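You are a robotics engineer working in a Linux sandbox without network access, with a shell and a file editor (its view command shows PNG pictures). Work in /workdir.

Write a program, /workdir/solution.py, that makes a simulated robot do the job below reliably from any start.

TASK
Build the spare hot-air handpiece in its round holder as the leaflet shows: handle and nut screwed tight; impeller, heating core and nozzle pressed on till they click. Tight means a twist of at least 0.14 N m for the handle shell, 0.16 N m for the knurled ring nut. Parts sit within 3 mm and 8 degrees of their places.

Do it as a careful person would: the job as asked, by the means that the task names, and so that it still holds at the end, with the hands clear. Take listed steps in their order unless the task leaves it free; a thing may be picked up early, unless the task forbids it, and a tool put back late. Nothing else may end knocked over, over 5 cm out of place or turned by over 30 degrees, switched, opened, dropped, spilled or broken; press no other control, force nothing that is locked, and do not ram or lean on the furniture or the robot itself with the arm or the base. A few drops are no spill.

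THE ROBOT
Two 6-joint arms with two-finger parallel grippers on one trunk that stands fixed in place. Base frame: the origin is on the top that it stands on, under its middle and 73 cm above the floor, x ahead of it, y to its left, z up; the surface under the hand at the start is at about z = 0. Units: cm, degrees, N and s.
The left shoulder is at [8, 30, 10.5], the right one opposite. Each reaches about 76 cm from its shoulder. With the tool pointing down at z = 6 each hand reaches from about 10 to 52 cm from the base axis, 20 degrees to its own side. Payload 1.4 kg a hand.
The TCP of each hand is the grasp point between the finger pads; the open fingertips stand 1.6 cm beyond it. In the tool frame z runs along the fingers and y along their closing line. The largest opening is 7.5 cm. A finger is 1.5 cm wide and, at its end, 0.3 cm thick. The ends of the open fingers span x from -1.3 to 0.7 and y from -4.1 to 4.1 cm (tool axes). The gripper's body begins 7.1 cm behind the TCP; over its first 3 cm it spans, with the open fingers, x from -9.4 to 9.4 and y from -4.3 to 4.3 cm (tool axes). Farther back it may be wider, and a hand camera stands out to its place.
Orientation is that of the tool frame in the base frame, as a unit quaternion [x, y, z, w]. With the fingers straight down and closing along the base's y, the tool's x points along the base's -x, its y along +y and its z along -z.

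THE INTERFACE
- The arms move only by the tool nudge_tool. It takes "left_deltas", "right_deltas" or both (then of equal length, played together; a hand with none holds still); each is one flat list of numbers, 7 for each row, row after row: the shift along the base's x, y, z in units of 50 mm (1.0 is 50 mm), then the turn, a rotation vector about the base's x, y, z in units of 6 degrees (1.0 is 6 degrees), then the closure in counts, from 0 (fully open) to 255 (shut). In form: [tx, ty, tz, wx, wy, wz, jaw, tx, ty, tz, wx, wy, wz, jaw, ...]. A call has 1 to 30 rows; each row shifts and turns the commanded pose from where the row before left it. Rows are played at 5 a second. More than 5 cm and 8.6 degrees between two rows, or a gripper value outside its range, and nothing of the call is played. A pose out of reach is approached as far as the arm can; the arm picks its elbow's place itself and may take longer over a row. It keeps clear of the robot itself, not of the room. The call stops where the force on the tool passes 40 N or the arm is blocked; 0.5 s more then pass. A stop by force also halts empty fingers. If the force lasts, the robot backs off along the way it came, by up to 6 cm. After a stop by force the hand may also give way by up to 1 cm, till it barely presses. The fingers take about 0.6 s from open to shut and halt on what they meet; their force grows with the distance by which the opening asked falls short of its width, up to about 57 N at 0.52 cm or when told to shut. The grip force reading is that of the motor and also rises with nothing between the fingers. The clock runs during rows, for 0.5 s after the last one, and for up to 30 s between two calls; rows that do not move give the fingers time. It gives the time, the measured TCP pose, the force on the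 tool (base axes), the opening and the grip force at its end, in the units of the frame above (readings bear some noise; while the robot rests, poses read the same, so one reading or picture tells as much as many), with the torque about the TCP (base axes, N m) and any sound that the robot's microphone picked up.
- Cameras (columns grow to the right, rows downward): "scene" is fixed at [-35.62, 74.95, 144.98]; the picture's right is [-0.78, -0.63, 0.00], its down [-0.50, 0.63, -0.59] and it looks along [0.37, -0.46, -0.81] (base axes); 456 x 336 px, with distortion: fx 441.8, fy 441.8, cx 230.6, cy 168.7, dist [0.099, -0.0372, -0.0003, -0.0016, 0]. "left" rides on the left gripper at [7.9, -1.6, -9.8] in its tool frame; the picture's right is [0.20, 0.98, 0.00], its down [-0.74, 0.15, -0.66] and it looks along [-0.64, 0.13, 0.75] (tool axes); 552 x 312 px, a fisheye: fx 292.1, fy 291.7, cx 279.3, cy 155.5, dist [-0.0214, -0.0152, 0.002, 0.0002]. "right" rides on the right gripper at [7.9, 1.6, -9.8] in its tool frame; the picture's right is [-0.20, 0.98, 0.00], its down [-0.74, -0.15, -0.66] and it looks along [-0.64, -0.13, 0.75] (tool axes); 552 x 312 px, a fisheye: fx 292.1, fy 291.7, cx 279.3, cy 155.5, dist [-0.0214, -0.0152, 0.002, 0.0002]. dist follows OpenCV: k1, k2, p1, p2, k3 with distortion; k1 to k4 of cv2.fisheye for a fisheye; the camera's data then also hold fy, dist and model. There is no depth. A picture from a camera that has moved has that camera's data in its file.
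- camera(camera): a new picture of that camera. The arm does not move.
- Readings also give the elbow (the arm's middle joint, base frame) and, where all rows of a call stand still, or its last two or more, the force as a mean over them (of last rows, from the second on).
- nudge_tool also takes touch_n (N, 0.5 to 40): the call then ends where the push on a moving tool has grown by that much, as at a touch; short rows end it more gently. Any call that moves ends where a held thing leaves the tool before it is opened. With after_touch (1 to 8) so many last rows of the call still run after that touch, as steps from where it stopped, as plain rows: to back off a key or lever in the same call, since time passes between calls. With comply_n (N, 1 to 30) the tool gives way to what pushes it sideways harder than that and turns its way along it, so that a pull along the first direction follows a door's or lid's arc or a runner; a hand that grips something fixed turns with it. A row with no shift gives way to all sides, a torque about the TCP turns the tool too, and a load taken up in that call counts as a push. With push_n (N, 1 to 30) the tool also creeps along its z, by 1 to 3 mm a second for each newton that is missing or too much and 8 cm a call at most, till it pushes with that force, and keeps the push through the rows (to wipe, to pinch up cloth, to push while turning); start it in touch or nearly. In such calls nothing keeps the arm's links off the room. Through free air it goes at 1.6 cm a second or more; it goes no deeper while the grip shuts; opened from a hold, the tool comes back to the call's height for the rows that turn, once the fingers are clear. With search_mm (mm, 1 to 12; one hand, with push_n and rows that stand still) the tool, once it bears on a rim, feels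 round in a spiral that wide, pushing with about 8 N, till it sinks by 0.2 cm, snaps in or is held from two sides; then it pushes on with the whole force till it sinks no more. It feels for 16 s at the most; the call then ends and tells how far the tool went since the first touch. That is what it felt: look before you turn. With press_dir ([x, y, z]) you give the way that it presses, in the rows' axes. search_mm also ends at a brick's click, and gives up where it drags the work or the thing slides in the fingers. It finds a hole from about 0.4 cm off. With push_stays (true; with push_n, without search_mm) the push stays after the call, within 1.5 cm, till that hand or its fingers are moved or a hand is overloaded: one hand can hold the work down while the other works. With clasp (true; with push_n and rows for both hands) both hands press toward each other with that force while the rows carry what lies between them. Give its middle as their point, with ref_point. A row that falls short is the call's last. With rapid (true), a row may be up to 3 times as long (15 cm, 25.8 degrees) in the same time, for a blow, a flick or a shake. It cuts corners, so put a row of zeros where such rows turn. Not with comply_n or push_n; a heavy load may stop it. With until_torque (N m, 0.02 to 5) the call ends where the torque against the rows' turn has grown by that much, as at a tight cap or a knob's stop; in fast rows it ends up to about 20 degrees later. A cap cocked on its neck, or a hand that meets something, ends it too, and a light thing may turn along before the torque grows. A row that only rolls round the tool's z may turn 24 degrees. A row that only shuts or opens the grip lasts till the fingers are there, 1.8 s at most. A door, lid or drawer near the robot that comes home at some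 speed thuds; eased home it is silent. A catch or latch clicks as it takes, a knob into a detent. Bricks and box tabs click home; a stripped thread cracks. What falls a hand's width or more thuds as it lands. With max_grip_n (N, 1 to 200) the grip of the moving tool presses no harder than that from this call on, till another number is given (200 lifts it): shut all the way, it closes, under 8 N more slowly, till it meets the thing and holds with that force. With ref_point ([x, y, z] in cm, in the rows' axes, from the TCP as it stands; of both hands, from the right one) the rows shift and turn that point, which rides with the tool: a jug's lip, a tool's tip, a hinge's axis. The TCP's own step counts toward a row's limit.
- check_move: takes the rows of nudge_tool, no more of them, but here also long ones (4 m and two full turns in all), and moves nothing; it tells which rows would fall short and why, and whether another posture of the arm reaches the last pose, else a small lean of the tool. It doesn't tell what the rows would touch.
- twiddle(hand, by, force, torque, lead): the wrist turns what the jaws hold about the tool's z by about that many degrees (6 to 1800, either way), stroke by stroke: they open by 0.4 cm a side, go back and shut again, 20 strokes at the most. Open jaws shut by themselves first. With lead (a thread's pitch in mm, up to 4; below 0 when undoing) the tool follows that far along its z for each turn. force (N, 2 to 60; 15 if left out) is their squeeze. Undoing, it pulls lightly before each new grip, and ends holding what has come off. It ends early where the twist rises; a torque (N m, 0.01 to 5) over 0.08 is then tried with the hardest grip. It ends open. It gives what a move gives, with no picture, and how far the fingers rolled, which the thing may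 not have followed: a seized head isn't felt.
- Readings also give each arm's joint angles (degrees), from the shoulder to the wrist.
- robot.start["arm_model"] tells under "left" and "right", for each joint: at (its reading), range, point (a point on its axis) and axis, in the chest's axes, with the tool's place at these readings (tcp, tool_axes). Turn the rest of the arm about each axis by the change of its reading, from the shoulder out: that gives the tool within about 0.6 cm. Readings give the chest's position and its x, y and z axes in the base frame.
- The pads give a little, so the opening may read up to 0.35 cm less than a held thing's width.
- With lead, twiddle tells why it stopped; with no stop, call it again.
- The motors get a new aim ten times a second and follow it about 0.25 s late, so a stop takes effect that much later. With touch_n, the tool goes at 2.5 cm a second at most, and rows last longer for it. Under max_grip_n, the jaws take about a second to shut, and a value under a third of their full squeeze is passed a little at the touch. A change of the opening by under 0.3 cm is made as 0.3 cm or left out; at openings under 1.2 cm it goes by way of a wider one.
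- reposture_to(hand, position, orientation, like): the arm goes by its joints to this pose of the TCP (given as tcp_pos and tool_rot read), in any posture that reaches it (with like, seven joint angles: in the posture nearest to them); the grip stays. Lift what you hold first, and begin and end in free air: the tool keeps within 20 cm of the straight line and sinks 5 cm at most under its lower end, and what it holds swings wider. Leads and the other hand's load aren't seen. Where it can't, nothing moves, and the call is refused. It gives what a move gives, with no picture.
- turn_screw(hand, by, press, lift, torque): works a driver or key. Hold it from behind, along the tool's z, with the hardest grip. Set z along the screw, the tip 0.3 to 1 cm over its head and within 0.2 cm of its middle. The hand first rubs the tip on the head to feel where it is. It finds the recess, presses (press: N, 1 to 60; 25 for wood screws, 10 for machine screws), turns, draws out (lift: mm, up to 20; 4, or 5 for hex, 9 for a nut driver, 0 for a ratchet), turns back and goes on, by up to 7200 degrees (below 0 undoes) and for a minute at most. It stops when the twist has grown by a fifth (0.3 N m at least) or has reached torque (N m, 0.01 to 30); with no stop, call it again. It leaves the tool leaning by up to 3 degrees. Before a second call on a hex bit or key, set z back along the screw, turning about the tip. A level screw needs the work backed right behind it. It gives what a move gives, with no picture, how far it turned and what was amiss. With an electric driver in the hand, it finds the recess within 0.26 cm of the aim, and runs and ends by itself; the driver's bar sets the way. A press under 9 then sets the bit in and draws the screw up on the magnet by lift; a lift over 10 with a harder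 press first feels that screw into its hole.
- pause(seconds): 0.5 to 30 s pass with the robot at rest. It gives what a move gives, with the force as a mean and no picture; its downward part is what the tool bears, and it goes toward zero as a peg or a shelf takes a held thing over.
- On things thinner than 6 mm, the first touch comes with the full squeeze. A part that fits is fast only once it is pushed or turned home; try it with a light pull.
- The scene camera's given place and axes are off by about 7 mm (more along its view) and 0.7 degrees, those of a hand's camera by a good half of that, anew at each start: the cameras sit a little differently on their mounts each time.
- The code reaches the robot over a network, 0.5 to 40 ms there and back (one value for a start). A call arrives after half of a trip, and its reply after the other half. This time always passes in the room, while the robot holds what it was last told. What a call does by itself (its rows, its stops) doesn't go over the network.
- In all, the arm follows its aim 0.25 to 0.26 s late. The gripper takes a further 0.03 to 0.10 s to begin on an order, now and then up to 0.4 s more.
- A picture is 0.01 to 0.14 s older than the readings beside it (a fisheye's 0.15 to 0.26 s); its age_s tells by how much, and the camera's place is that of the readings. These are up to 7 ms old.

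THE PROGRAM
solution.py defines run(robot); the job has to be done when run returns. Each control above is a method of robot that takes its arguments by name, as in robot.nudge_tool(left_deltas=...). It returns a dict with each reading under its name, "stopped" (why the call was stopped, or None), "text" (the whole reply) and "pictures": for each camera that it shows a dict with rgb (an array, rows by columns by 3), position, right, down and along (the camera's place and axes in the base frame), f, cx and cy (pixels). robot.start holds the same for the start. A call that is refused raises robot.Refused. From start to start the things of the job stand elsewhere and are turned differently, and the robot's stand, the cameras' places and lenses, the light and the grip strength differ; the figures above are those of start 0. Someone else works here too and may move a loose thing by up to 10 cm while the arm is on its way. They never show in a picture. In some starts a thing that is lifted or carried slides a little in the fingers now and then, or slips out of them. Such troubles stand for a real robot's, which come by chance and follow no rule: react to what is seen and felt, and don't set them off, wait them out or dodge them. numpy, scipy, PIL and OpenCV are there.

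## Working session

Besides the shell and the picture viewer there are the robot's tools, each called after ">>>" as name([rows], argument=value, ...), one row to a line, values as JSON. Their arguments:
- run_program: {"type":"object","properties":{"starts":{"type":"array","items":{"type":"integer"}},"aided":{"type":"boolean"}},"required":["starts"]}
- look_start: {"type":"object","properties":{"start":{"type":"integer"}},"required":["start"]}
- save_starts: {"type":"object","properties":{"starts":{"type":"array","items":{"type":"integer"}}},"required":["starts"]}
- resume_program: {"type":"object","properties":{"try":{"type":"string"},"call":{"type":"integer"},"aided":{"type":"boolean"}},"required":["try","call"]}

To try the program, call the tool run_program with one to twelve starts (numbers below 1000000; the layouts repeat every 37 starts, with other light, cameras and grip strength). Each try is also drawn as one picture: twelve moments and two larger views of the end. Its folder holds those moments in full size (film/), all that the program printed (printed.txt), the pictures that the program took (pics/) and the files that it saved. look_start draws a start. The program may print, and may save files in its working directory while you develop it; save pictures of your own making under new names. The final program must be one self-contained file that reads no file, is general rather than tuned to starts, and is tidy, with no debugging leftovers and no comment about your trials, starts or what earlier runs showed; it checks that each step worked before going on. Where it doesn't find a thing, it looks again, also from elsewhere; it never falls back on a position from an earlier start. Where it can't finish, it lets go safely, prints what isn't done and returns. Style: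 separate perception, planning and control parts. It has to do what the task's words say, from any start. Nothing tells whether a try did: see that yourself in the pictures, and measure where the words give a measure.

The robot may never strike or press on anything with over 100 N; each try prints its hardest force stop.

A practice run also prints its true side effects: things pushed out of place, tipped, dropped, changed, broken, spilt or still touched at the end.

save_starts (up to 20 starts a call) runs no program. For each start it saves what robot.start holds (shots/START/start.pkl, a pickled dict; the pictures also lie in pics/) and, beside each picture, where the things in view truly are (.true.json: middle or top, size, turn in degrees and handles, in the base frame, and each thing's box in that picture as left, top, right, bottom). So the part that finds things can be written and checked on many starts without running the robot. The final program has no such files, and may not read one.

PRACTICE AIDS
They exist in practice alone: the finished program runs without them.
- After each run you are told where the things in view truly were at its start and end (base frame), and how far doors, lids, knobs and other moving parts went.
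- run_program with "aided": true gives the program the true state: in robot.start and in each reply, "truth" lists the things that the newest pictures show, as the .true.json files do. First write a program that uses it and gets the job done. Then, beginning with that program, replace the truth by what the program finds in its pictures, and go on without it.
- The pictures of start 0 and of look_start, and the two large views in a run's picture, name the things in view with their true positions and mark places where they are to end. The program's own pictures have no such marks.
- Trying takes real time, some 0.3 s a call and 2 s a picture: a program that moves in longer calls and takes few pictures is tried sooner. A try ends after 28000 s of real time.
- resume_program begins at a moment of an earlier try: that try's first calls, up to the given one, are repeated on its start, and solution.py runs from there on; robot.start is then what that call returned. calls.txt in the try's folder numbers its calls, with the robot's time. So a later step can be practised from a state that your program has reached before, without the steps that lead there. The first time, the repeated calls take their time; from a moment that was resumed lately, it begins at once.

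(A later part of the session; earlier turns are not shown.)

```bash
cd /workdir && cat src/f_job.py
```

```text
class Scout:
    """Moves the arms through free air, and keeps the world up to date from their pictures."""

    def __init__(self, robot):
        self.rig, self.world = Rig(robot), World()
        self.arms, self.furniture = self.rig.arms, ROBOT_BLOCKS
        self.missing = {}  # the parts that are lost from sight, each with the place where it was last, if there is one

    def note(self, *words): pass  #DEV

    def room_round(self, arm):
        """The function that gives the room round an arm, and round its load, in any postures."""
        other = self.rig.other(arm)
        spheres = arm_spheres(other.calibration, other.q)
        load = None if arm.held is None else to_world(inverse(arm.grip), arm.held.shape.skin())
        return lambda q: room_for(self.world, arm.calibration, q, arm.gap, spheres, load)

    def travel(self, arm, goals):
        """Takes the arm to the first of these postures to which there is a free route. Gives its number."""
        barred = []
        for number, goal in enumerate(np.atleast_2d(goals)[:4]):
            for _ in range(4):
                corners = plan_route(self.room_round(arm), arm.calibration, arm.q, goal, barred)
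                if corners is None:
                    break
                barred.append(arm.follow(corners))
                if barred[-1] is None:
                    return number
        raise NoWay(f"there is no free way for the {arm.side} arm")

    def park(self, arm, clear_of=None):
        """Takes an arm out of the way, also of a posture that the other arm is going to have."""
        goals = parking(arm.calibration)
        room = self.room_round(arm)(goals)
        if clear_of is not None:
            spheres = arm_spheres(self.rig.other(arm).calibration, clear_of)
            room = np.minimum(room, arms_apart(arm_spheres(arm.calibration, goals), spheres) - 3)
        goals = goals[np.argsort(-np.minimum(room, 3), kind="stable")]
        if np.abs(arm.q - goals[0]).max() > 3 * DEG:
            self.travel(arm, goals)

    def look_round(self):
        """Pictures of the whole bench."""
        pictures = []
        for arm in self.arms.values():
            self.park(self.rig.other(arm))
            postures = sweep(arm.side)
            for posture in postures[self.room_round(arm)(postures) > 1.5]:
                with contextlib.suppress(Setback):
                    self.travel(arm, posture)
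                    pictures.append(self.rig.picture(arm))
        return pictures

    def look_at(self, target, ranges, count):
        """Pictures of a place from different sides."""
        pictures = []
        for arm in sorted(self.arms.values(), key=lambda arm: np.linalg.norm(arm.chain.base - target)):
            with contextlib.suppress(Setback):
                while len(pictures) < count:
                    other = self.rig.other(arm)
                    self.park(other)
                    self.travel(arm, plan_view(self.world, arm.calibration, arm.q, arm.gap, rings(target, 1.5, (-1.5, 1.5)),
                                               arm_spheres(other.calibration, other.q), ranges,
                                               [target - picture.eye for picture in pictures]))
                    pictures.append(self.rig.picture(arm))
        return pictures

    def watch(self, arm, tools, step, height, across=None):
        """Brings the other hand's camera, if it can, to where it sees the step's part at this height from the side.

        It looks square to a direction: unless one is given, to that in which the part can slide between the fingers.
        """
        watcher, shape = self.rig.other(arm), SHAPES[step.name]
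        spheres = np.vstack([arm_spheres(arm.calibration, arm.calibration.solve(tool)) for tool in tools])
        points = rings(self.world.built["holder"].at(height), width_of(step.name) / 2, np.r_[-1.2, np.linspace(0, min(shape.height, 5), 3)])
        postures = plan_view(self.world, watcher.calibration, watcher.q, watcher.gap, points, spheres, FROM_THE_SIDE,
                             [np.cross(EZ, tools[0][:3, 1]) if across is None else across], [(tools[0], arm.gap, arm.side)])
        with contextlib.suppress(NoWay):
            self.travel(watcher, postures)

    def survey(self):
        """Looks the bench over, calibrates the arms on what they see, and finds the holder and the parts."""
        self.world.fixtures = ROBOT_BLOCKS + keep_out(0, 90, 13.5, 34)
        for arm in self.arms.values():
            arm.slide(raised(arm.calibration, arm.tool), 3)
        pictures = self.look_round()
        calibrate_roughly(pictures)
        calibrate_on_landmarks(pictures, *BENCH)
        found = find_parts(pictures, list(SHAPES), [], ROBOT_BLOCKS, *BENCH)
        adjust(pictures, list(found.values()), widths=(2, 1.5, 1, 1), calibrate=True, play=1.5)
        if "holder" not in found:
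            raise Setback("the holder was not found")
        holder = self.world.built["holder"] = found.pop("holder")
        self.furniture = ROBOT_BLOCKS + find_leaflets(pictures, holder) + find_trays(Chart(pictures, *self.workplace))
        self.world.loose = {name: body for name, body in found.items() if is_outside(body, self.furniture)}
        self.missing = {step.name: None for step in STEPS if step.name not in self.world.loose}
        self.world.fixtures = self.furniture + neighbours(self.world)
        self.note("survey", pictures)  #DEV

    @property
    def workplace(self):
        """The corners of the piece of the bench on which the parts can be."""
        return np.c_[BENCH[:, 0], self.world.built["holder"].foot[1] + np.array([-47, 50])]

    def review(self, pictures):
        """Checks the loose parts that new pictures show well. Those that are not where they were become missing."""
        for body in list(self.world.loose.values()):
            views = [view for view in best_views(pictures, body, 4) if np.linalg.norm(view.eye - body.middle) < 38]
            if views and follow_part(views, body, [other for other in self.world.bodies if other is not body])[1] < 0.2:
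                self.note("gone", body, views)  #DEV
                self.lose(body.name, body.middle)

    def lose(self, name, place):
        self.world.loose.pop(name, None)
        self.missing[name] = place

    def search(self, pictures, low, high):
        """Searches a piece of the bench for all missing parts."""
        adjust(pictures, [], self.world.bodies, (3, 2, 1.5), play=1.5)
        self.review(pictures)
        for name, body in find_parts(pictures, list(self.missing), self.world.bodies, self.furniture, low, high).items():
            self.world.loose[name] = body
            del self.missing[name]
            self.note("found", body, pictures)  #DEV
        self.world.fixtures = self.furniture + neighbours(self.world)

    def look_for(self, name):
        """Looks for a missing part round the place where it was last, and then all over the bench."""
        place = self.missing[name]
        if place is not None:
            self.missing[name], place, shape = None, place * (1, 1, 0), SHAPES[name]
            self.world.fixtures.append(Block(make_pose(place), (11, 11, max(shape.height, 2 * shape.radius))))
            pictures = self.look_at(place, FROM_ABOVE, 3)
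            self.world.fixtures.pop()
            if pictures:
                self.search(pictures, place[:2] - 17, place[:2] + 17)
        if name in self.missing:
            self.search(self.look_round(), *self.workplace)


GRIP_FORCE = {"drum": 35, "motor": 25, "damper": 15, "impeller": 25, "handle": 40, "sleeve": 15, "trim": 20, "core": 30,
              "mica": 15, "barrel": 25, "insulator": 15, "nut": 25, "guard": 20, "nozzle": 30}
# The pads slip before a thread is harmed under the screwing grip. The last turn is slow, with a firmer one.
SCREWING_GRIP, TIGHTENING_GRIP, TIGHT_TORQUE, PRESSING_GRIP, HARDEST_PRESS = 25, 40, 0.25, 50, 32
# Where to try next, as twists from the place seen, when a part lands on a rim.
PECKS = [np.r_[radius * heading(bearing * DEG), 0, 0, spin * DEG] for radius, bearing, spin in (
    (0, 0, 0), (0, 0, 0), (0.1, 0, 4), (0.1, 120, -4), (0.1, 240, 0), (0.18, 60, 8), (0.18, 180, -8), (0.18, 300, 0))]
HEIGHT_TOLERANCE, ATTEMPTS = 0.2, 9


class Worker(Scout):
    """What the hands do with one part: take it, set it down, slide it on, press it, screw it."""

    intent = None  # the arm that was last sent to work somewhere, and its tool pose there

    def approach(self, arm, tool, gap, distance=BACK_OFF):
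        """Brings the open hand to stand off from a grip, and takes a picture from there."""
        goal, self.intent = arm.calibration.solve(backed_off(tool, distance)), (arm.side, tool)
        self.park(self.rig.other(arm), goal)
        self.travel(arm, goal)
        arm.open_to(gap)
        return self.rig.picture(arm)

    def close_in(self, arm, tool):
        """Slides the open fingers round a part."""
        arm.engaged = True
        arm.slide(backed_off(tool, 1.8), touch_n=10)
        arm.settle(backed_off(tool, 1.6), 0.15)
        arm.tare()
        arm.slide(backed_off(tool, 0.3), 0.5, touch_n=10)
        arm.settle(tool, 0.06)
        if np.linalg.norm(twist_between(arm.tool, tool)[:3]) > 0.35:
            self.note("MET", twist_between(arm.tool, tool), way(arm.lead, arm.free_lead), arm.push, arm.force)  #DEV
            raise Setback(f"the {arm.side} hand's fingers met something")

    def pinch(self, arm, name, force):
        arm.shut(force)
        if not -0.45 < arm.gap - width_of(name) < 0.2:
            raise Setback(f"the fingers did not close on the {name}")

    def hold(self, arm, body, pose):
        """Notes that the hand holds a body, which the pads have centred from this pose in tool axes."""
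        centred = make_pose(pose[:3, 3] * (1, 0, 1), swing(pose[:3, 2], unit(pose[:3, 2] * (1, 0, 1))) @ pose[:3, :3])
        arm.held, arm.grip = body, inverse(centred)

    def take(self, name, plan):
        """Takes a loose part from the bench, if it is still where the plan has it."""
        arm, planned = self.arms[plan.side], self.world.loose[name]
        picture = self.approach(arm, skewed(planned.pose @ plan.grip, plan.skew), plan.gap)
        body, worth = follow_part([picture], planned, [other for other in self.world.bodies if other is not planned])
        self.note("take", name, picture, body, twist_between(planned.pose, body.pose), worth)  #DEV
        if not worth > 0.25 or name == "drum" and stub_doubts([picture], body, body.pose[None]) > STUB_HIDDEN:
            self.lose(name, planned.middle)
        self.review([picture])
        if any(place is not None for place in self.missing.values()):
            raise Moved("a part is not where it was")
        self.world.loose[name] = body
        if np.linalg.norm(body.middle - planned.middle) > 0.7:
            raise Moved(f"the {name} has shifted")
        seen = arm.tool @ inverse(picture.tool) @ body.pose
        try:
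            self.close_in(arm, skewed(seen @ plan.grip, plan.skew))
            self.pinch(arm, name, GRIP_FORCE[name])
        except Setback:
            self.lose(name, body.middle)
            raise
        self.hold(arm, self.world.loose.pop(name), inverse(skewed(arm.tool, -plan.skew)) @ seen)
        self.note("gripped", arm.gap, width_of(name), twist_between(seen @ plan.grip, arm.tool))  #DEV
        arm.slide(shifted(arm.tool, 3.5 * EZ), 1.0)
        return arm

    def let_go(self, arm, name, distance=BACK_OFF, room=RELEASE_ROOM):
        self.withdraw(arm, open_gap(name, room), distance)

    def withdraw(self, arm, gap, distance):
        arm.held, arm.engaged = None, False
        arm.open_to(gap)
        reachable = [tool for share in (1, 0.7, 0.4) for tool in [backed_off(arm.tool, share * distance)]
                     if arm.chain.room(arm.calibration.solve(tool)) > DEG]
        arm.slide(reachable[0] if reachable else shifted(arm.tool, EZ), 1.0)

    def set_down(self, arm, tools):
        """Sets the held part down on the bench, with the first of these tool poses that can be reached."""
        part, postures = arm.held, arm.calibration.solve(shifted(tools, 3.5 * EZ))
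        self.intent = arm.side, tools[0]
        self.park(self.rig.other(arm), postures[0])
        tool = tools[self.travel(arm, postures)]
        self.find_load(arm, [self.rig.picture(arm)], [])
        lowest = min(lowest_point(part.name, tool @ inverse(arm.grip))[2], lowest_fingertip(tool, open_gap(part.name)))
        tool = shifted(tool, (0.1 - lowest) * EZ)
        arm.slide(shifted(tool, 0.6 * EZ), 0.8, touch_n=10)
        arm.settle(tool, 0.1)
        part.pose = settled(part.name, arm.load)
        self.world.loose[part.name] = on_bench(part, 0.45)
        self.let_go(arm, part.name, room=FINGER_ROOM)

    def find_load(self, arm, pictures, stack):
        """Finds how the held part sits in the hand, whose own picture is the first, and fits the stack with it."""
        own, part = pictures[0], arm.held
        part.pose = own.tool @ inverse(arm.grip)
        find_in_hand(pictures, part, own.tool, stack)
        if part.name == "drum":
            find_stub(pictures, part, stack)
        part.expect([0.15, 0.03, 0.15], [0.7 * DEG, 3 * DEG, 0.7 * DEG], 2 * DEG if part.name == "drum" else 1e-3,
                    own.tool[:3, :3], own.tool[:3, 3], own)
        adjust(pictures, [part] + stack, [self.world.built["holder"], *self.world.loose.values()], (2, 1.5, 1, 1), play=2)
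        self.note("slid", twist_between(inverse(arm.grip), inverse(own.tool) @ part.pose))  #DEV
        arm.grip = inverse(part.pose) @ own.tool

    def measure(self, arm, step, twice=False):
        """Finds the held part and the stack in both cameras. Gives the guide's pose as the arm's readings would have it.

        If told to, the watching camera then goes round to a second side, to see how far off the part is along its first view.
        """
        watcher, part = self.rig.other(arm), arm.held
        pictures = [self.rig.picture(arm), self.rig.picture(watcher)]
        holder, *stack = self.world.built.values()
        part.pose = arm.load
        for picture in pictures:
            register(picture, [holder] + stack, [part])
        self.find_load(arm, pictures, stack)
        if twice:
            sight, low = unit(part.middle - pictures[1].eye), self.aim(arm, step, self.world.built[step.guide].pose, step.rest)
            self.watch(arm, [arm.tool, low, backed_off(low, BACK_OFF)], step, part.foot[2], sight)
            pictures.append(self.rig.picture(watcher))
            register(pictures[2], [holder] + stack, [part])
            find_along(sight, pictures[0], pictures[2], part, stack)
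            self.find_load(arm, pictures, stack)
            arm.bias = pictures[0].play
        self.note("measure", step.name, pictures, part, self.world.built[step.guide])  #DEV
        return arm.tool @ inverse(pictures[0].tool) @ self.world.built[step.guide].pose

    def aim(self, arm, step, guide, height):
< truncated lines 276-293 >
...t(arm, step, plan.early)
        self.hover(arm, step, guide, above - 0.2, 0.1)
        arm.slide(self.aim(arm, step, guide, step.mouth + 0.6), 0.6, touch_n=8)
        self.hover(arm, step, guide, step.mouth + 0.4, 0.06)
        return early

    def release_height(self, arm, step, planned):
        tool = self.aim(arm, step, self.world.built[step.guide].pose, step.rest)
        early = release_height(self.world, arm.calibration, step, tool, planned)
        if early is None:
            raise Setback(f"the {step.name} sits too badly in the hand")
        return early

    def descend(self, arm, step, guide, goal):
        """Lowers the held part along the guide until it is at the goal or meets resistance."""
        arm.tare()
        for _ in range(30):
            height = arm.load[2, 3]
            entering = not is_deep(step, height)
            if height < goal + 0.05 or arm.push > (1.5 if height < step.rest + 0.2 else 2.5 if entering else 5):
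                break
            stride = 0.5 if entering or arm.push > 1.5 else 1.5
            if arm.slide(self.aim(arm, step, guide, max(height - stride, goal - 0.15)), 0.5, rests=1)["stopped"]:
                break
        self.note("   down", arm.load[2, 3], to_local(guide, arm.load[:3, 3])[:2] * 10, arm.push, arm.force)  #DEV
        arm.relax()

    def lower(self, arm, step, early, tries):
        """Slides the held part home; where it lands on an edge, lifts it, looks again and tries a little to the side.

        A part that jams twice deep on its guide is left there: it comes free when the fingers no longer cock it.
        """
        height, jams = min(step.mouth, arm.load[2, 3]), 0
        for number, peck in enumerate(PECKS, tries):
            guide = nudged(self.measure(arm, step, twice=number % 3 == 1), peck)
            self.hover(arm, step, guide, height + 0.25, 0.04)
            self.descend(arm, step, guide, step.rest + (early or -0.3))
            height = arm.load[2, 3]
            jams += is_deep(step, height)
            if height < step.rest + early + np.clip((step.mouth - step.rest - early) / 2, 0.25, 0.4) or jams == 2:
                return
            self.hover(arm, step, guide, height + 0.4, 0.1)
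        raise Setback(f"the {step.name} does not slide home")

    def regrip(self, arm, body, grip, distance):
        """Puts the open fingers round a part on the stack. Gives its pose as the arm's readings would have it."""
        picture = self.approach(arm, body.pose @ grip, open_gap(body.name, 0.55), distance)
        holder, *stack = self.world.built.values()
        register(picture, [holder] + stack)
        adjust([picture], stack, [holder], (2, 1.5, 1), play=2)
        self.note("take", body.name, picture, body, np.zeros(6), 0.0)  #DEV
        axis = EZ if angle_between(body.axis, EZ) < COCKED else body.axis
        seen = arm.tool @ inverse(picture.tool) @ make_pose(body.foot, swing(body.axis, axis) @ body.pose[:3, :3])
        self.close_in(arm, seen @ grip)
        return seen

    def reach_for(self, step):
        """Puts the open fingers round the step's part on the stack, with a stiff arm. Gives the arm and the part's pose."""
        body = self.world.built[step.name]
        cost, side, grip = plan_press(self.world, self.rig.calibrations, body)
        self.note("PRESS", cost, side, (body.pose @ grip)[:3, 2])  #DEV
        if not np.isfinite(cost):
            raise Setback(f"no hand can reach the {step.name} on the stack")
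        return self.arms[side], self.regrip(self.arms[side], body, grip, 3.5)

    def press(self, arm, step):
        """Presses the part between the fingers straight down, harder and harder. Tells whether it clicked."""
        self.pinch(arm, step.name, PRESSING_GRIP)
        arm.tare()
        start = arm.tool
        for _ in range(HARDEST_PRESS // 3):
            sunk = start[2, 3] - arm.tool[2, 3]
            if self.rig.clicked or sunk > step.rest - step.seat + 1.5:
                break
            drift = arm.calibration.solve(shifted(start, -sunk * EZ)) - arm.calibration.solve(arm.tool)
            if arm.play([arm.motors + 0.7 * drift] * 2, rests=2, lead=arm.lead + arm.lead_for(3))["stopped"]:
                break
            self.note("   press", twist_between(start, arm.tool), arm.push, arm.force)  #DEV
        arm.relax()
        return self.rig.clicked

    def stroke(self, arm, name, centre, angle, pace, force):
        """Grips a part and turns it clockwise, pressing lightly. Gives why that stopped, if it did, and the last twist."""
        self.pinch(arm, name, force)
        arm.tare()
        reply = arm.circle(centre, -angle, pace, rests=2, lead=arm.lead + arm.lead_for(2), until_torque=TIGHT_TORQUE)
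        twist = arm.torque[2]
        self.note("   stroke", arm.torque, arm.force, arm.gap, arm.tool[2, 3], force)  #DEV
        arm.relax()
        return reply["stopped"] or "", twist

    def screw(self, step):
        """Turns a part clockwise, stroke by stroke, until a slow stroke is stopped by the twist. Gives the arm."""
        body = self.world.built[step.name]
        cost, side, grips = plan_strokes(self.world, self.rig.calibrations, body)
        self.note("STROKES", cost, side, len(grips), (body.pose @ grips[0])[:3, 2])  #DEV
        if not np.isfinite(cost):
            raise Setback(f"no hand can turn the {step.name}")
        arm, span, turned, snug = self.arms[side], (len(grips) - 1) * 15 * DEG, 0, False
        seen = self.regrip(arm, body, grips[0], BACK_OFF)
        while turned < 4.5 * 2 * np.pi:
            start = shifted(seen, -np.clip(seen[2, 3] - step.seat, 0, min(0.03 * turned, 0.3)) * EZ) @ grips[0]
            arm.circle(seen[:3, 3], wrap(azimuth(start[:3, 1]) - azimuth(arm.tool[:3, 1])))
            arm.settle(start, 0.1)
            angle, pace, force = (28 * DEG, DEG, TIGHTENING_GRIP) if snug else (span, 7 * DEG, SCREWING_GRIP)
            stop, twist = self.stroke(arm, step.name, seen[:3, 3], angle, pace, force)
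            if snug and "torque" in stop:
                self.let_go(arm, step.name)
                return arm
            arm.open_to(open_gap(step.name, 0.55))
            turned, snug = turned + angle, bool(stop) or twist > TIGHT_TORQUE / 2
        raise Setback(f"the {step.name} does not come tight")


class Job(Worker):
    """The steps of the leaflet in their order, each one checked, and tried in other ways until it has worked."""

    def __init__(self, robot):
        super().__init__(robot)
        self.done = []

    def run(self):
        try:
            self.survey()
            for step in STEPS:
                self.do(step)
                self.done.append(step.name)
                self.note("done", step)  #DEV
        except TROUBLES as setback:
            print(f"Stopped, as {setback}. Not done:", ", ".join(step.name for step in STEPS[len(self.done):]))
        for arm in self.arms.values():
            with contextlib.suppress(*TROUBLES):
                self.free_hand(arm)
            with contextlib.suppress(*TROUBLES):
                self.park(arm)

    def do(self, step):
        self.rig.clicked, self.world.mishaps = False, []
        for attempt in range(ATTEMPTS):
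            try:
                if attempt:
                    self.recover()
                if step.name == "handle" and step.name not in self.world.built:
                    self.make_room(step)
                if step.name not in self.world.built:
                    self.put_on(step)
                return self.finish(step)
            except TROUBLES as setback:
                print(f"Trying again, as {setback}.")
                if self.intent is not None and not isinstance(setback, Moved):
                    self.world.mishaps.append(self.intent)
                self.intent = None
                self.note("SETBACK", setback)  #DEV
        raise Setback(f"the {step.name} could not be fitted")

    def free_hand(self, arm):
        """Sets down what a hand holds, or leaves it on its guide, or opens the hand and takes it back from what it has met."""
        if arm.held is not None:
            name, place, step = arm.held.name, arm.load[:3, 3], STEPS[len(self.done)]
            over_stack = name == step.name and np.linalg.norm((place - self.world.built["holder"].foot)[:2]) < 1.5
            if over_stack and (arm.slipped or is_deep(step, place[2])):
                self.world.build(step, step.rest)
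                return self.let_go(arm, name)
            if not arm.slipped:
                arm.slide(shifted(arm.tool, over_stack * max(self.world.top + HOVER - place[2], 0) * EZ), 0.6)
                tools = plan_set_down(self.world, arm.calibration, name, arm.grip)
                if len(tools) == 0:
                    raise Setback(f"there is no place for the {name}")
                return self.set_down(arm, tools[:4])
            arm.held = None
            self.lose(name, place)
        if arm.engaged:
            self.withdraw(arm, arm.opening, 3.5)

    def recover(self):
        """Frees the hands after a setback, and finds out where the parts are."""
        for arm in self.arms.values():
            self.free_hand(arm)
        for name in [name for name, place in self.missing.items() if place is not None]:
            if name in self.missing:
                self.look_for(name)

    def shift_aside(self, name):
        plan = Transfers(self.world, self.rig.calibrations, name).aside()
        self.note("ASIDE", name, plan.cost)  #DEV
        if np.isfinite(plan.cost):
            self.set_down(self.take(name, plan), (plan.goal @ plan.grip)[None])

    def make_room(self, step):
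        """Moves those parts away from the holder that no hand could take once the stack has grown."""
        for later in STEPS[STEPS.index(step) + 1:]:
            body = self.world.loose.get(later.name)
            if body is not None and np.linalg.norm(body.middle - self.world.built["holder"].foot) < 13:
                if Transfers(world_at(self.world, later), self.rig.calibrations, later.name).to_stack(later).cost > 2 * RELAY_COST + 4:
                    self.shift_aside(later.name)

    def put_on(self, step):
        """Takes the step's part, by way of the bench if it needs another grip, and slides it on its guide."""
        if step.name in self.missing:
            self.look_for(step.name)
        if step.name in self.missing:  # nowhere on the bench, so the stack is the place to look
            del self.missing[step.name]
            self.world.build(step, step.rest)
            return
        for _ in range(4):
            plan = Transfers(self.world, self.rig.calibrations, step.name).to_stack(step)
            self.note("PLAN", step.name, plan)  #DEV
            if not np.isfinite(plan.cost):
                self.clear_round(step.name)
            elif plan.early is None:
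                self.set_down(self.take(step.name, plan), (plan.goal @ plan.grip)[None])
            else:
                arm = self.take(step.name, plan)
                return self.slide_on(arm, step, self.bring(arm, step, plan))
        raise Setback(f"there is no way to bring the {step.name} to the stack")

    def clear_round(self, name):
        """Moves a part that is hemmed in, or else one of its nearest neighbours."""
        place = self.world.loose[name].middle
        for body in sorted(self.world.loose.values(), key=lambda body: body.distance(place))[:3]:
            self.shift_aside(body.name)
            if self.world.loose[body.name] is not body:
                return
        self.lose(name, place)
        raise Setback(f"no hand can take the {name} where it is seen")

    def slide_on(self, arm, step, early):
        """Lowers the held part to its rest, presses it home if this grip allows, and lets go."""
        for tries in range(3):
            self.lower(arm, step, early, tries)
            if step.finish != "click" or early or stays_put(step) and press_cost(arm.calibration, arm.tool) > REGRIP_COST + 1:
                break
            if self.press(arm, step) or stays_put(step):
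                break
            arm.slide(shifted(arm.tool, (step.mouth + 0.6 - arm.load[2, 3]) * EZ), 0.6)
        else:
            raise Setback(f"the {step.name} did not click")
        self.world.build(step, step.seat if self.rig.clicked else step.rest)
        self.let_go(arm, step.name)

    def height_on_stack(self, step, expected):
        """How high the step's part sits. If the cameras do not confirm what is expected, one looks from elsewhere."""
        pictures = [self.rig.picture(arm) for arm in self.arms.values()]
        for again in (False, True):
            part = self.world.build(step, expected)
            if again:
                pictures = self.look_at(part.middle, FROM_THE_SIDE, 3) or pictures
            worth = find_on_stack(pictures, part, [body for body in self.world.built.values() if body is not part],
                                  np.arange(step.seat - 0.3, step.mouth + 0.3, 0.05), np.array([7, 13, 20] * again) * DEG)
            self.note("HEIGHT", step.name, pictures, part, expected, worth)  #DEV
            height = part.foot[2] + part.shape.radius * max(angle_between(part.axis, EZ) - COCKED, 0)
            if worth > 0.33 and abs(height - expected) < HEIGHT_TOLERANCE:
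                return self.world.build(step, expected).foot[2]
        if not worth > 0.22:
            self.lose(step.name, self.world.built.pop(step.name).middle)
            raise Setback(f"the {step.name} is not on the stack")
        return height

    def finish(self, step):
        """Checks that the part has come to its rest, then presses or screws it home, and checks that too."""
        clicked = step.finish == "click" and self.rig.clicked
        if self.height_on_stack(step, step.seat if clicked else step.rest) > step.rest + HEIGHT_TOLERANCE and not clicked:
            arm, seen = self.reach_for(step)
            self.pinch(arm, step.name, GRIP_FORCE[step.name])
            self.hold(arm, self.world.built.pop(step.name), inverse(arm.tool) @ seen)
            self.watch(arm, [arm.tool, self.aim(arm, step, self.world.built[step.guide].pose, step.rest)], step, seen[2, 3])
            self.slide_on(arm, step, self.release_height(arm, step, 0))
            raise Setback(f"the {step.name} had stuck")
        if step.finish == "click" and not clicked:
            arm, _ = self.reach_for(step)
            clicked = self.press(arm, step)
            self.let_go(arm, step.name, 3.5)
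            if not clicked:
                raise Setback(f"the {step.name} did not click")
        elif step.finish == "screw":
            arm = self.screw(step)
            self.watch(arm, [arm.tool], step, step.seat)
            if self.height_on_stack(step, step.seat) > step.seat + HEIGHT_TOLERANCE:
                raise Setback(f"the {step.name} is not home")
        self.world.build(step, step.seat)


def run(robot):
    Job(robot).run()
```

```bash
cd /workdir && cat src/c_search.py; cat dev/t20.py; cat dev/sv.py
```

```text
def features_of(picture):
    """Distinctive spots, spread over the whole picture: their pixels and their descriptions."""
    grey = cv2.cvtColor((255 * (picture.rgb / 255) ** 0.6).astype(np.uint8), cv2.COLOR_RGB2GRAY)
    spots, codes = cv2.SIFT_create(contrastThreshold=0.003, edgeThreshold=7).detectAndCompute(grey, None)
    pixels, strength = np.array([spot.pt for spot in spots]), np.array([spot.response * spot.size for spot in spots])
    cell = (pixels // 40) @ (1, 100)
    keep = (((cell[:, None] == cell) & (strength[:, None] < strength)).sum(1) < 10) & (picture.sample(pixels, picture.clear) > 0.9)
    return pixels[keep], np.sqrt(codes[keep] / codes[keep].sum(1, keepdims=True))


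def crossings(eyes, rays):
    """For pairs of rays: where they come nearest, their miss there as an angle, and how well they fix that point."""
    normal, base = np.cross(rays[..., 0, :], rays[..., 1, :]), eyes[..., 1, :] - eyes[..., 0, :]
    sine = np.linalg.norm(normal, axis=-1) + 1e-6
    depths = (np.cross(base[..., None, :], rays[..., ::-1, :]) * normal[..., None, :]).sum(-1) / sine[..., None] ** 2
    miss = (base * normal).sum(-1) / sine / np.maximum(depths.mean(-1), 10)
    return (eyes + depths[..., None] * rays).mean(-2), miss, sine * ((depths > 12) & (depths < 65)).all(-1)


def tie_rays(pictures):
    """Spots that two pictures share: the numbers of both pictures, and both rays in the cameras' axes."""
    features, numbers, rays = [features_of(picture) for picture in pictures], [], []
    for pair in itertools.combinations(range(len(pictures)), 2):
        likeness = features[pair[0]][1] @ features[pair[1]][1].T
        best, (second, first) = likeness.argmax(1), np.partition(likeness, -2, axis=1)[:, -2:].T
        sure = np.flatnonzero((likeness.argmax(0)[best] == np.arange(len(best))) & (1 - first < 0.55 * (1 - second)))
        rays.append(np.stack([pictures[n].rays(features[n][0][spots]) @ pictures[n].pose[:3, :3]
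                              for n, spots in zip(pair, (sure, best[sure]))], 1))
        numbers += [pair] * len(sure)
    return np.array(numbers), np.vstack(rays)


def calibrate_roughly(pictures):
    """A first calibration of both arms: rays to the same spot have to meet, and most of the low spots lie on the bench."""
    calibrations = list(dict.fromkeys(picture.calibration for picture in pictures))
    for calibration in calibrations:
        find_camera_seat([picture for picture in pictures if picture.calibration is calibration])
    numbers, rays = tie_rays(pictures)
    usual, spread = np.tile(Calibration.USUAL[:11], 2), np.tile(Calibration.SPREAD[:11], 2)

    def meet(deviations, chosen=slice(None)):
        for calibration, values in zip(calibrations, np.split(usual + deviations * spread, 2)):
            calibration.values[:11] = values
        for picture in pictures:
            picture.refresh()
        cameras = np.array([picture.pose for picture in pictures])[numbers[chosen]]
        return crossings(cameras[..., :3, 3], (cameras[..., :3, :3] @ rays[chosen, ..., None])[..., 0])

    def residuals(deviations, chosen, on_bench, width):
        points, miss, sine = meet(deviations, chosen)
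        return np.r_[np.arctan(miss / width), on_bench * np.arctan(points[:, 2] / (40 * width)), 2 * deviations]

    deviations = np.zeros(len(usual))
    for width in np.array([5, 2, 1, 0.5, 0.3]) * DEG:
        points, miss, sine = meet(deviations)
        chosen = (np.abs(miss) < 3 * width) & (sine > 0.2) & (points[:, 2] > -1 - 200 * width)
        on_bench = sine * (np.abs(points[:, 2]) < 0.4 + 70 * width) * (width < 1.5 * DEG)
        deviations = least_squares(residuals, deviations, max_nfev=6, args=(chosen, on_bench[chosen], width)).x
    meet(deviations)


class Chart:
    """A piece of the bench in level layers, each with the level edges (as doubled angles) that the pictures agree on."""

    CELL, LAYER, LAYERS = 0.2, 0.4, 34

    def __init__(self, pictures, low, high):
        self.low, size = np.array(low, float), np.ceil(np.subtract(high, low) / self.CELL).astype(int)
        layers = np.zeros((self.LAYERS, size[1], size[0], 3), np.float32)
        for picture in pictures:
            height, below = picture.eye[2], picture.eye[:2]
            flat, pitch = self.laid_flat(picture)
            for layer, level in zip(layers, np.arange(0, height - 8, self.LAYER)):
                stretch = height / (height - level) / pitch
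                offset = (self.low - below) * stretch + (len(flat) - 1) / 2
                layer += cv2.warpAffine(flat, np.c_[np.eye(2) * stretch * self.CELL, offset], tuple(size),
                                        flags=cv2.INTER_LINEAR | cv2.WARP_INVERSE_MAP)
        self.layers = [[layer[..., i] / (layer[..., 2] + 0.25) for i in (0, 1)] for layer in layers]

    @staticmethod
    def laid_flat(picture, reach=1.5, count=75, zoom=8):
        """The picture's edges as if it showed the bench alone, times a weight, and that weight; and the size of a pixel."""
        height = picture.eye[2]
        ticks = (np.arange(count) - (count - 1) / 2) * 2 * reach / count
        offsets = np.dstack(np.meshgrid(ticks, ticks) + (-np.ones((count, count)),))
        pixels = cv2.resize(picture.project(picture.eye + offsets * height), None, fx=zoom, fy=zoom)
        nearness = cv2.resize(np.minimum(30 / height / np.linalg.norm(offsets, axis=2), 1.2) ** 3, None, fx=zoom, fy=zoom)
        weight = (picture.sample(pixels, picture.clear) * nearness)[..., None].astype(np.float32)
        return np.dstack([edge_field(picture.sample(pixels), 1.0) * weight, weight]), 2 * reach * height / count / zoom

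    def response(self, points, tangents):
        """For each place on the chart, how well edges through these points lie on its edges when they are moved there."""
        total = np.zeros_like(self.layers[0][0])
        rows, columns = total.shape
        cells = np.round(points / (self.CELL, self.CELL, self.LAYER)).astype(int)
        for (dx, dy, level), angle in zip(cells, -double_angle(unit(tangents[:, :2])).astype(np.float32) / len(points)):
            target = total[max(-dy, 0):max(rows - dy, 0), max(-dx, 0):max(columns - dx, 0)][:rows - abs(dy), :columns - abs(dx)]
            for layer, share in zip(self.layers[min(max(level, 0), self.LAYERS - 1)], angle):
                target += layer[max(dy, 0):, max(dx, 0):][:target.shape[0], :target.shape[1]] * share
        return total

    def peaks(self, poses, points, tangents, count):
        """The best places for edges (in a thing's own frame) in any of these poses: the responses and the moved poses."""
        responses = np.array([self.response(to_world(pose, points), tangents @ pose[:3, :3].T) for pose in poses])
        best = responses.max(0)
        rows, columns = np.nonzero((best >= cv2.dilate(best, np.ones((9, 9)))) & (best > 0.03))
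        order = np.argsort(-best[rows, columns])[:count]
        rows, columns = rows[order], columns[order]
        places = np.c_[np.c_[columns, rows] * self.CELL + self.low, 0 * rows]
        return best[rows, columns], make_pose(places) @ poses[responses[:, rows, columns].argmax(0)]


@functools.lru_cache(None)
def template_of(name, tilt):
    """A part at rest in all headings that differ, and points and tangents on the level edges that show from above."""
    shape, pose = SHAPES[name], resting(name, tilt)
    eyes = to_local(pose, 30 * EZ + 12 * heading(np.arange(5) * 0.4 * np.pi))
    points, tangents = (np.vstack(column) for column in zip(*[shape.outline(eye, 0.3) for eye in eyes]))
    level = np.flatnonzero(np.abs(tangents @ pose[2, :3]) < 0.5)
    level = level[(np.arange(90 if name == "holder" else 48) * 0.618034 % 1 * len(level)).astype(int)]
    headings = np.arange(0, 360, 10 if shape.height < 9 else 6) if np.sin(tilt) > 0.1 else range(0, 90, 5) if name == "holder" else [0]
    return make_pose(rotation=about(2, np.array(headings) * DEG)) @ pose, points[level], tangents[level]


def colours_at(pictures, points, others=()):
    """For sets of points, their colour in the pictures: log brightness, and the logs of red and blue against green."""
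    total, weights = 0, 1e-6
    for picture in pictures:
        pixels = picture.project(points)
        weight = picture.sample(pixels, picture.clear) * np.linalg.norm(points - picture.eye, axis=2).clip(25) ** -3 * 3e4
        for other in others:
            hidden = other.shape.hides(to_local(other.pose, picture.eye), to_local(other.pose, points.reshape(-1, 3)))
            weight = weight * np.where(hidden, 0.01, 1).reshape(weight.shape)
        total = total + (np.log(picture.sample(pixels) + 8) * weight[..., None]).sum(1)
        weights = weights + weight.sum(1, keepdims=True)
    return total / weights @ np.array([[1 / 3, 1, 0], [1 / 3, -1, -1], [1 / 3, 0, 1]])


COLOURS = {"holder": (5.0, 0.03, -0.02), "drum": (3.5, 0.1, -0.1), "motor": (4.75, 0.11, -0.16), "damper": (4.5, 0.23, -1.15),
           "impeller": (5.0, 0.04, -0.08), "handle": (3.85, 0.05, -0.05), "sleeve": (4.0, -0.37, 0.39),
           "trim": (4.25, 0.88, -0.21), "core": (5.15, 0.06, -0.12), "mica": (4.05, 0.29, -0.51),
           "barrel": (4.35, 0.15, -0.25), "insulator": (4.5, 0.32, -0.49), "nut": (3.85, 0.07, -0.11),
           "guard": (4.4, 0.11, -0.17), "nozzle": (4.2, 0.27, -0.73)}
STUB_HUE, STUB_HIDDEN = (0.63, -0.67), 0.3
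TOPPLING, COCKED = ("handle", "core", "nozzle"), 4 * DEG


def off_colour(pictures, name, points, others=()):
    """A penalty for each set of points: nothing where the pictures show the thing's colour, up to 1 where they do not."""
    colour = np.array(COLOURS[name])
    spread = (0.3, 0.12, 0.12) + 0.15 * np.abs(colour) * (0, 1, 1)
    squares = (((colours_at(pictures, points, others) - colour) / spread) ** 2).sum(1)
    return squares / (squares + 16)


def rests_of(name):
    """The tilts at which a part can rest, each with a penalty: some need a fall, some one end on the holder's plate."""
    if name == "holder":
        return [(0, 0)]
    rests = [(0, 0), (lying_tilt(name), 0 if name in TOPPLING else 0.12)]
    rests += [(lying_tilt(name) + sign * PLATE_TOP / (0.75 * SHAPES[name].height), 0.06) for sign in (1, -1) if name in TOPPLING]
    return rests + [(np.pi, 0.12)] * (name in ("drum", "motor", "impeller", "barrel", "nut"))


def leans(body):
    """Whether a body is at a tilt that it cannot have on the bare bench."""
    return np.abs(angle_between(body.axis, EZ) - np.array([0, lying_tilt(body.name), np.pi])).min() > 3.5 * DEG


def on_bench(body, doubt=1.0):
    """Lets a body move as far as its rest on the bench allows; doubt is how far off its place may be."""
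    spin, body.doubt = 5 * DEG if body.shape.block is not None else 1e-3, doubt
    if leans(body):
        return body.expect([doubt, doubt, 0.04], np.array([4, 4, 10]) * DEG, spin, pivot=lowest_point(body.name, body.pose))
    if abs(body.axis[2]) > 0.9:
        return body.expect([doubt, doubt, 0.015], 0.1 * DEG, spin)
    return body.expect([doubt, doubt, 0.03], np.array([0.5, 0.5, 10]) * DEG, spin, pivot=body.middle)


def proposals(pictures, chart, name, rests, count):
    """The likeliest poses of a part on a chart, by edges and colour: (worth, penalty of that rest, pose), best first."""
    found = []
    for tilt, penalty in rests:
        responses, poses = chart.peaks(*template_of(name, tilt), 60 if tilt == 0 else 150)
        if len(poses):
            worths = responses - penalty - off_colour(pictures, name, to_world(poses, SHAPES[name].bulk[::2]))
            found += [(worth, penalty, pose) for worth, pose in zip(worths, poses)]
    return sorted(found, key=lambda proposal: -proposal[0])[:count]


def turned_right(pictures, body):
    """Gives the holder and the drum their headings: the slot is on the worker's side, and the stub is orange."""
    if body.name == "holder":
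        body.pose = min(body.pose @ SPINS[::6], key=lambda pose: pose[0, 0])
    elif body.name == "drum":
        poses = body.pose @ make_pose(rotation=about(2, np.arange(0, 360, 4) * DEG))
        doubts = stub_doubts(pictures, body, poses)
        body.pose = poses[sum(np.roll(doubts, k) / (2 + abs(k)) for k in range(-4, 5)).argmin()]
    return body


def stub_doubts(pictures, drum, poses):
    """For poses of the drum that differ in their spin: how far the hue at the stub's place is from the stub's."""
    points = to_world(poses, box_corners(np.linspace(3, 4.1, 5), (-0.2, 0.2), STUB_HEIGHT + np.array([-0.2, 0.2])))
    middles, hidden = points.mean(1), True
    for picture in pictures:
        hidden &= (drum.shape.hides(to_local(drum.pose, picture.eye), to_local(drum.pose, middles))
                   | (picture.sample(picture.project(middles), picture.clear) < 0.5))
    off_hue = np.linalg.norm(colours_at(pictures, points, [drum])[:, 1:] - STUB_HUE, axis=1)
    return np.where(hidden, STUB_HIDDEN, np.minimum(off_hue, 0.5)) + (middles[:, 2] < 0.3)


def find_stub(pictures, drum, others):
    """Spins the drum, by a little, to where its stub lies on edges and has its hue."""
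    spins = np.arange(-20, 20.1, 0.7) * DEG
    poses = drum.pose @ make_pose(rotation=about(2, spins))
    worths = -stub_doubts(pictures, drum, poses) - 0.3 * np.abs(spins)
    for outline in outlines_of(pictures, [drum], others):
        if outline.beyond(drum.shape.radius + 0.1).count:
            worths += outline.fit(poses) / max(outline.count, 10) / len(pictures)
    drum.pose = poses[worths.argmax()]


def best_views(pictures, body, count):
    """The pictures that show most of a body, from nearest."""
    points = to_world(body.pose, body.shape.bulk)
    worths = np.array([picture.sample(picture.project(points), picture.clear).mean() ** 2
                       / max(np.linalg.norm(body.middle - picture.eye), 20) for picture in pictures])
    return [pictures[i] for i in np.argsort(-worths)[:count] if worths[i] > 0.002]


def evidence(pictures, body, others=(), by_colour=0.7):
    """How well the pictures bear a body out, by its outline and its colour: about 0.7 if it is there, under 0.3 if not."""
    outlines = outlines_of(pictures, [body], others)
    shares = [outline.count / outline.possible for outline in outlines]
    if sum(shares) < 0.3:
        return np.nan
    others = [other for other in others if other is not body]
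    colour = off_colour(pictures, body.name, to_world(body.pose, body.shape.bulk)[None], others)[0]
    return np.average([outline.support() for outline in outlines], weights=shares) - by_colour * colour


def overlap(a, b):
    return (a.distance(to_world(b.pose, b.shape.bulk * (0.7, 0.7, 1))) < 0.15).mean() > 0.1 or np.linalg.norm(a.middle - b.middle) < 1.5


def is_outside(body, blocks):
    return all(block.distance(body.middle) > 0 for block in blocks)


def find_parts(pictures, names, known, fixtures, low, high):
    """Searches a piece of the bench for these parts, beside the known bodies and outside the fixtures. Gives them by name."""
    chart, candidates = Chart(pictures, low, high), []
    for name in names:
        for _, penalty, pose in proposals(pictures, chart, name, rests_of(name), 6 if name in TOPPLING else 4):
            body = on_bench(turned_right(pictures, Body(name, pose)))
            views = best_views(pictures, body, 6)
            adjust(views, [body], widths=(3, 2, 1.5, 1), play=0, others=known)
            candidates.append((np.nan_to_num(evidence(views, body, known)) - penalty, body))
    found = {}
    for worth, body in sorted(candidates, key=lambda candidate: (candidate[1].name != "holder", -candidate[0])):
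        others, skin = [*known, *found.values()], to_world(body.pose, body.shape.skin())
        borne = not leans(body) or any(other.name == "holder" and other.distance(skin).min() < 0.5 for other in others)
        free = not any(overlap(other, body) for other in others) and is_outside(body, fixtures)
        if worth > 0.3 and borne and free and body.name not in found:
            found[body.name] = on_bench(body, 0.2)
    return found


def follow_part(pictures, expected, others):
    """Finds a loose part near where it is expected. Gives the part as it is found, and the evidence for it."""
    body, doubt = on_bench(Body(expected.name, expected.pose), expected.doubt), expected.doubt
    turns = about(2, np.array([0] if abs(body.axis[2]) > 0.9 else range(-3, 4)) * 8 * DEG * doubt)
    shifts = box_corners(*[np.linspace(-2.4, 2.4, 19) * doubt] * 2, [0])
    poses = (make_pose(body.middle + shifts[:, None], turns) @ make_pose(-body.middle) @ body.pose).reshape(-1, 4, 4)
    best_pose(pictures, body, poses, 0.015 * np.linalg.norm(poses[:, :3, 3] - body.foot, axis=1) ** 2 / doubt ** 2, others)
    adjust(pictures, [body], widths=(2, 1.5, 1, 1), play=1.5, others=others)
    return on_bench(body, 0.25), evidence(pictures, body, others)


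def find_on_stack(pictures, part, stack, heights, tilts):
    """Fits the stack, and on it a part at one of these heights, upright or cocked by one of the tilts. Gives its evidence."""
    holder, *rest = stack
    for picture in pictures:
        register(picture, stack, [part])
    rises = heights - part.foot[2]
    cocks = np.vstack([np.zeros((1, 3))] + [tilt * heading(np.arange(12) * 30 * DEG) for tilt in tilts])
    poses = make_pose(part.foot + rises[:, None, None] * part.axis, turn(cocks) @ part.pose[:3, :3])
    penalty = 0.04 * np.minimum(np.abs(rises), 1)[:, None] + 0.06 * cocks.any(1)
    best_pose(pictures, part, poses.reshape(-1, 4, 4), penalty.ravel(), rest)
    doubt = 1 if angle_between(part.axis, EZ) < COCKED else 3
    part.expect([0.04 * doubt, 0.04 * doubt, 0.3], doubt * DEG, 3 * DEG if part.name == "drum" else 1e-3, parent=part.parent)
    adjust(pictures, rest + [part], [holder], (2, 1.5, 1), play=2)
    return evidence(pictures, part, rest, 0.25)


def calibrate_on_landmarks(pictures, low, high):
    """Refines a rough calibration on the upright parts that are plainest to see."""
    chart, landmarks = Chart(pictures, low, high), []
    for name in SHAPES:
        landmarks += [on_bench(turned_right(pictures, Body(name, pose)))
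                      for worth, _, pose in proposals(pictures, chart, name, [(0, 0)], 1) if worth > 0.3]
    adjust(pictures, landmarks, widths=(5, 4, 3, 2, 1.5, 1), calibrate=True, play=1.5)
    return landmarks


def find_leaflets(pictures, holder):
    """The leaflets on their stands behind the holder and to its sides: where a sheet's width of paper begins."""
    xs, ys = holder.foot[0] + np.arange(0, 32, 0.5), holder.foot[1] + np.arange(-85, 60, 0.5)
    colours = colours_at(pictures, box_corners(xs, ys, [0])[:, None]).reshape(len(xs), len(ys), 3)
    white = colours_at(pictures, to_world(holder.pose, box_corners((-2.5, 0, 2.5), (-4.3, 4.3), [PLATE_TOP]))[None])[0]
    paper = np.clip(1.3 - np.linalg.norm((colours - white)[..., 1:], axis=2) / 0.25, 0, 1) * (colours[..., 0] > white[0] - 0.3)
    ticks, headings, responses = np.arange(-25, 25.1, 0.5), np.arange(-18, 18.1, 1.5) * DEG, []
    for rotation in about(2, headings):
        depth, side, _ = (box_corners(ticks, ticks, [0]) @ rotation).T.reshape(3, len(ticks), -1)
        sheet = (depth > 0) & (depth < 2) & (np.abs(side) < LEAFLET_HALF[1])
        round_it = (depth > -1.5) & (depth < 2) & (np.abs(side) < LEAFLET_HALF[1] + 3) & ~sheet
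        responses.append(cv2.filter2D(paper, -1, sheet / sheet.sum() - round_it / round_it.sum()))
    best, leaflets = np.max(responses, 0), []
    while best.max() > 0.4:
        i, j = np.unravel_index(best.argmax(), best.shape)
        rotation = about(2, headings[np.array(responses)[:, i, j].argmax()]) @ about(1, LEAFLET_LEAN)
        leaflets.append(Block(make_pose((xs[i], ys[j], 0), rotation) @ make_pose(LEAFLET_HALF * (1, 0, 1)), LEAFLET_HALF + (0.5, 1.2, 0.5)))
        best[:, np.abs(ys - ys[j]) < 38] = 0
    return leaflets


def find_trays(chart):
    """The scrap tray, if it is on the chart: the one thing of the neighbour's that stands among the parts."""
    corners = box_corners((-1, 1), (-1, 1), [2])[[0, 1, 3, 2]] * TRAY_HALF
    sides, share = np.roll(corners, -1, 0) - corners, np.linspace(0.15, 0.85, 12)[:, None, None]
    responses, poses = chart.peaks(make_pose(rotation=about(2, np.arange(0, 180, 5) * DEG)), np.vstack(corners + share * sides),
                                   np.tile(sides, (len(share), 1)), 1)
    return [Block(shifted(pose, TRAY_HALF * EZ), TRAY_HALF + 0.2) for pose in poses[responses > 0.4]]
exec(open('/workdir/dev/lib.py').read()); include('sv.py')
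def old_register(picture, bodies, others=(), reach=7):
    shifts = box_corners(*[np.arange(-reach, reach + 0.5, 0.7)] * 2, [0])[:, :2]
    outlines = outlines_of([picture], bodies, others)
    if outlines:
        fit = sum(outline.fit(shifts=shifts[:, None]) for outline in outlines) / sum(outline.count for outline in outlines)
        across, down = shifts[(fit - 0.06 * (shifts ** 2).sum(1) / reach ** 2).argmax()] / picture.focal
        picture.play = picture.play + np.r_[0, 0, 0, picture.pose[:3, :3] @ (down, -across, 0)]
        picture.refresh()
def run(f,reg):
    st,cal,pics,W=load_snap(f); n=st['body'][0]; own=pics[0]; grip=st['arms'][own.calibration.side][4]
    for p in pics: p.play=np.zeros(6); p.refresh()
    holder,*stack=W.built.values(); part=Body(n,own.tool@inverse(grip))
    for p in pics: reg(p,[holder]+stack,[part])
    part.pose=own.tool@inverse(grip); find_in_hand(pics,part,own.tool,stack)
    if n=='drum': find_stub(pics,part,stack)
    part.expect([0.15, 0.03, 0.15], [0.7 * DEG, 3 * DEG, 0.7 * DEG], 2 * DEG if n == "drum" else 1e-3, own.tool[:3, :3], own.tool[:3, 3], own)
    adjust(pics,[part]+stack,[holder,*W.loose.values()],(2,1.5,1,1),play=2)
    g=W.built[[s for s in STEPS if s.name==n][0].guide]; T=st['truth']
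    if g.name=='holder': return None
    tp,tg=truth_pose(T[n]),truth_pose(T['drum'])
    e=(part.middle-to_world(tp,part.shape.height/2*EZ)[0])-(g.foot-tg[:3,3])*(1,1,0)
    return e*10,[np.mean([o.support() for o in outlines_of([p],[holder]+stack,[part])] or [-1]) for p in pics]
if __name__=='__main__':
    R=[]
    for f in sorted(glob.glob('runs/035_start*/s*_meas*.pkl'))[int(sys.argv[1])::2]:
        a,b=run(f,old_register),run(f,register)
        if a is None: continue
        R.append([np.linalg.norm(a[0][:2]),np.linalg.norm(b[0][:2])])
        if np.linalg.norm(a[0]-b[0])>0.8: print(f[9:],a[0].round(1),np.round(a[1],2),'->',b[0].round(1),np.round(b[1],2),flush=True)
    print(np.percentile(R,[50,80,95,100],axis=0))
def load_survey(k):
    f=sorted(glob.glob('/workdir/runs/*_start%d/sv.pkl'%k))[-1]; S=pickle.load(open(f,'rb'))
    cal={s:Calibration(Chain(S['model'][s],np.array([0,0,S['chest'][2]])),s) for s in SIDES}
    pics=[];T={}
    for d in S['D']:
        p=dict(d['pic']); p['rgb']=cv2.imdecode(p['rgb'],1); o=SIDES[d['side']=='left']
        pics.append(Picture(p,cal[d['side']],d['gap'],d["slack"],np.zeros(6),(cal[o],*d['other'])))
        T.update({t['name']:t for t in d['truth']})
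    return cal,pics,T
KS=[0,1,2,3,4,5,7,8,10,12,14,16]
def true_bodies(T):
    B=[Body(SHORT[n],truth_pose(t)).expect([.04,.04,.01 if t['tilt']<45 else .05],(0.01 if t['tilt']<45 else 0.5)*DEG) for n,t in T.items() if n in SHORT]
    c=T['scrap tray']['centre']
    return B+[Body('holder',make_pose((c[0]+6.5,c[1]+40.5,0),about(2,np.pi))).expect([.3,.3,.01],.01*DEG,2*DEG)]
def load_ref(k):
    cal,pics,T=load_survey(k); v,pl,poses=pickle.load(open('/workdir/dev/ref%d.pkl'%k,'rb'))
    for s in SIDES: cal[s].values=v[s]
    for p,x in zip(pics,pl): p.play=x; p.refresh()
    return cal,pics,{n:Body(n,p) for n,p in poses.items()}
def cal_error(pics,ref,B):
    """per picture: error (cm) of where the parts seem to be, and after removing the common rigid part"""
    A=[];Bp=[]
    for p,r in zip(pics,ref):
        X=np.array([b.middle for b in B.values()]); u=r.project(X); ok=r.contains(u)&(np.linalg.norm(X-r.eye,axis=1)<45)
        for x,uu in zip(X[ok],u[ok]): A.append(p.on_level(uu,x[2])); Bp.append(x)
    A,Bp=np.array(A),np.array(Bp); M=np.c_[Bp[:,:2],np.ones(len(A))]; fit=M@np.linalg.lstsq(M,A[:,:2],rcond=None)[0]
    e=np.linalg.norm(A[:,:2]-fit,axis=1)
    return 'abs %.2f rel med %.2f p90 %.2f max %.2f'%(np.linalg.norm(A-Bp,axis=1).mean(),np.median(e),np.percentile(e,90),e.max())
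def load_snap(f):
    st=pickle.load(open(sorted(glob.glob(f))[0],'rb'))
    cal={s:Calibration(Chain(st['model'][s],np.array([0,0,st['chest'][2]])),s) for s in SIDES}
    for s in SIDES: cal[s].values=st['arms'][s][0]
    pics=[]
    for d in st.get('pics',[]):
        p=Picture.__new__(Picture); p.calibration=cal[d['side']]; p.gap=d['gap']; p.other_arm=(cal[SIDES[d['side']=='left']],*d['other']); p.rgb=cv2.imdecode(d['rgb'],1)
        p.smooth=cv2.GaussianBlur(p.rgb.astype(np.float32),(0,0),0.6); p.focal,p.centre,p.lens,p.q,p.play=d['focal'],d['centre'],d['lens'],d["q"],d["play"]; p.bias=np.zeros(6); p.refresh(); pics.append(p)
    W=World(); W.loose={n:on_bench(Body(n,p),0.2) for n,p in st['loose'].items()}
    for n,p in st['built'].items():
        if n=='holder': W.built[n]=on_bench(Body(n,p))
        else: W.build([s for s in STEPS if s.name==n][0],p[2,3]).pose=p
    W.fixtures=[Block(p,h) for p,h in st['fix']]+neighbours(W)
    return st,cal,pics,W
```

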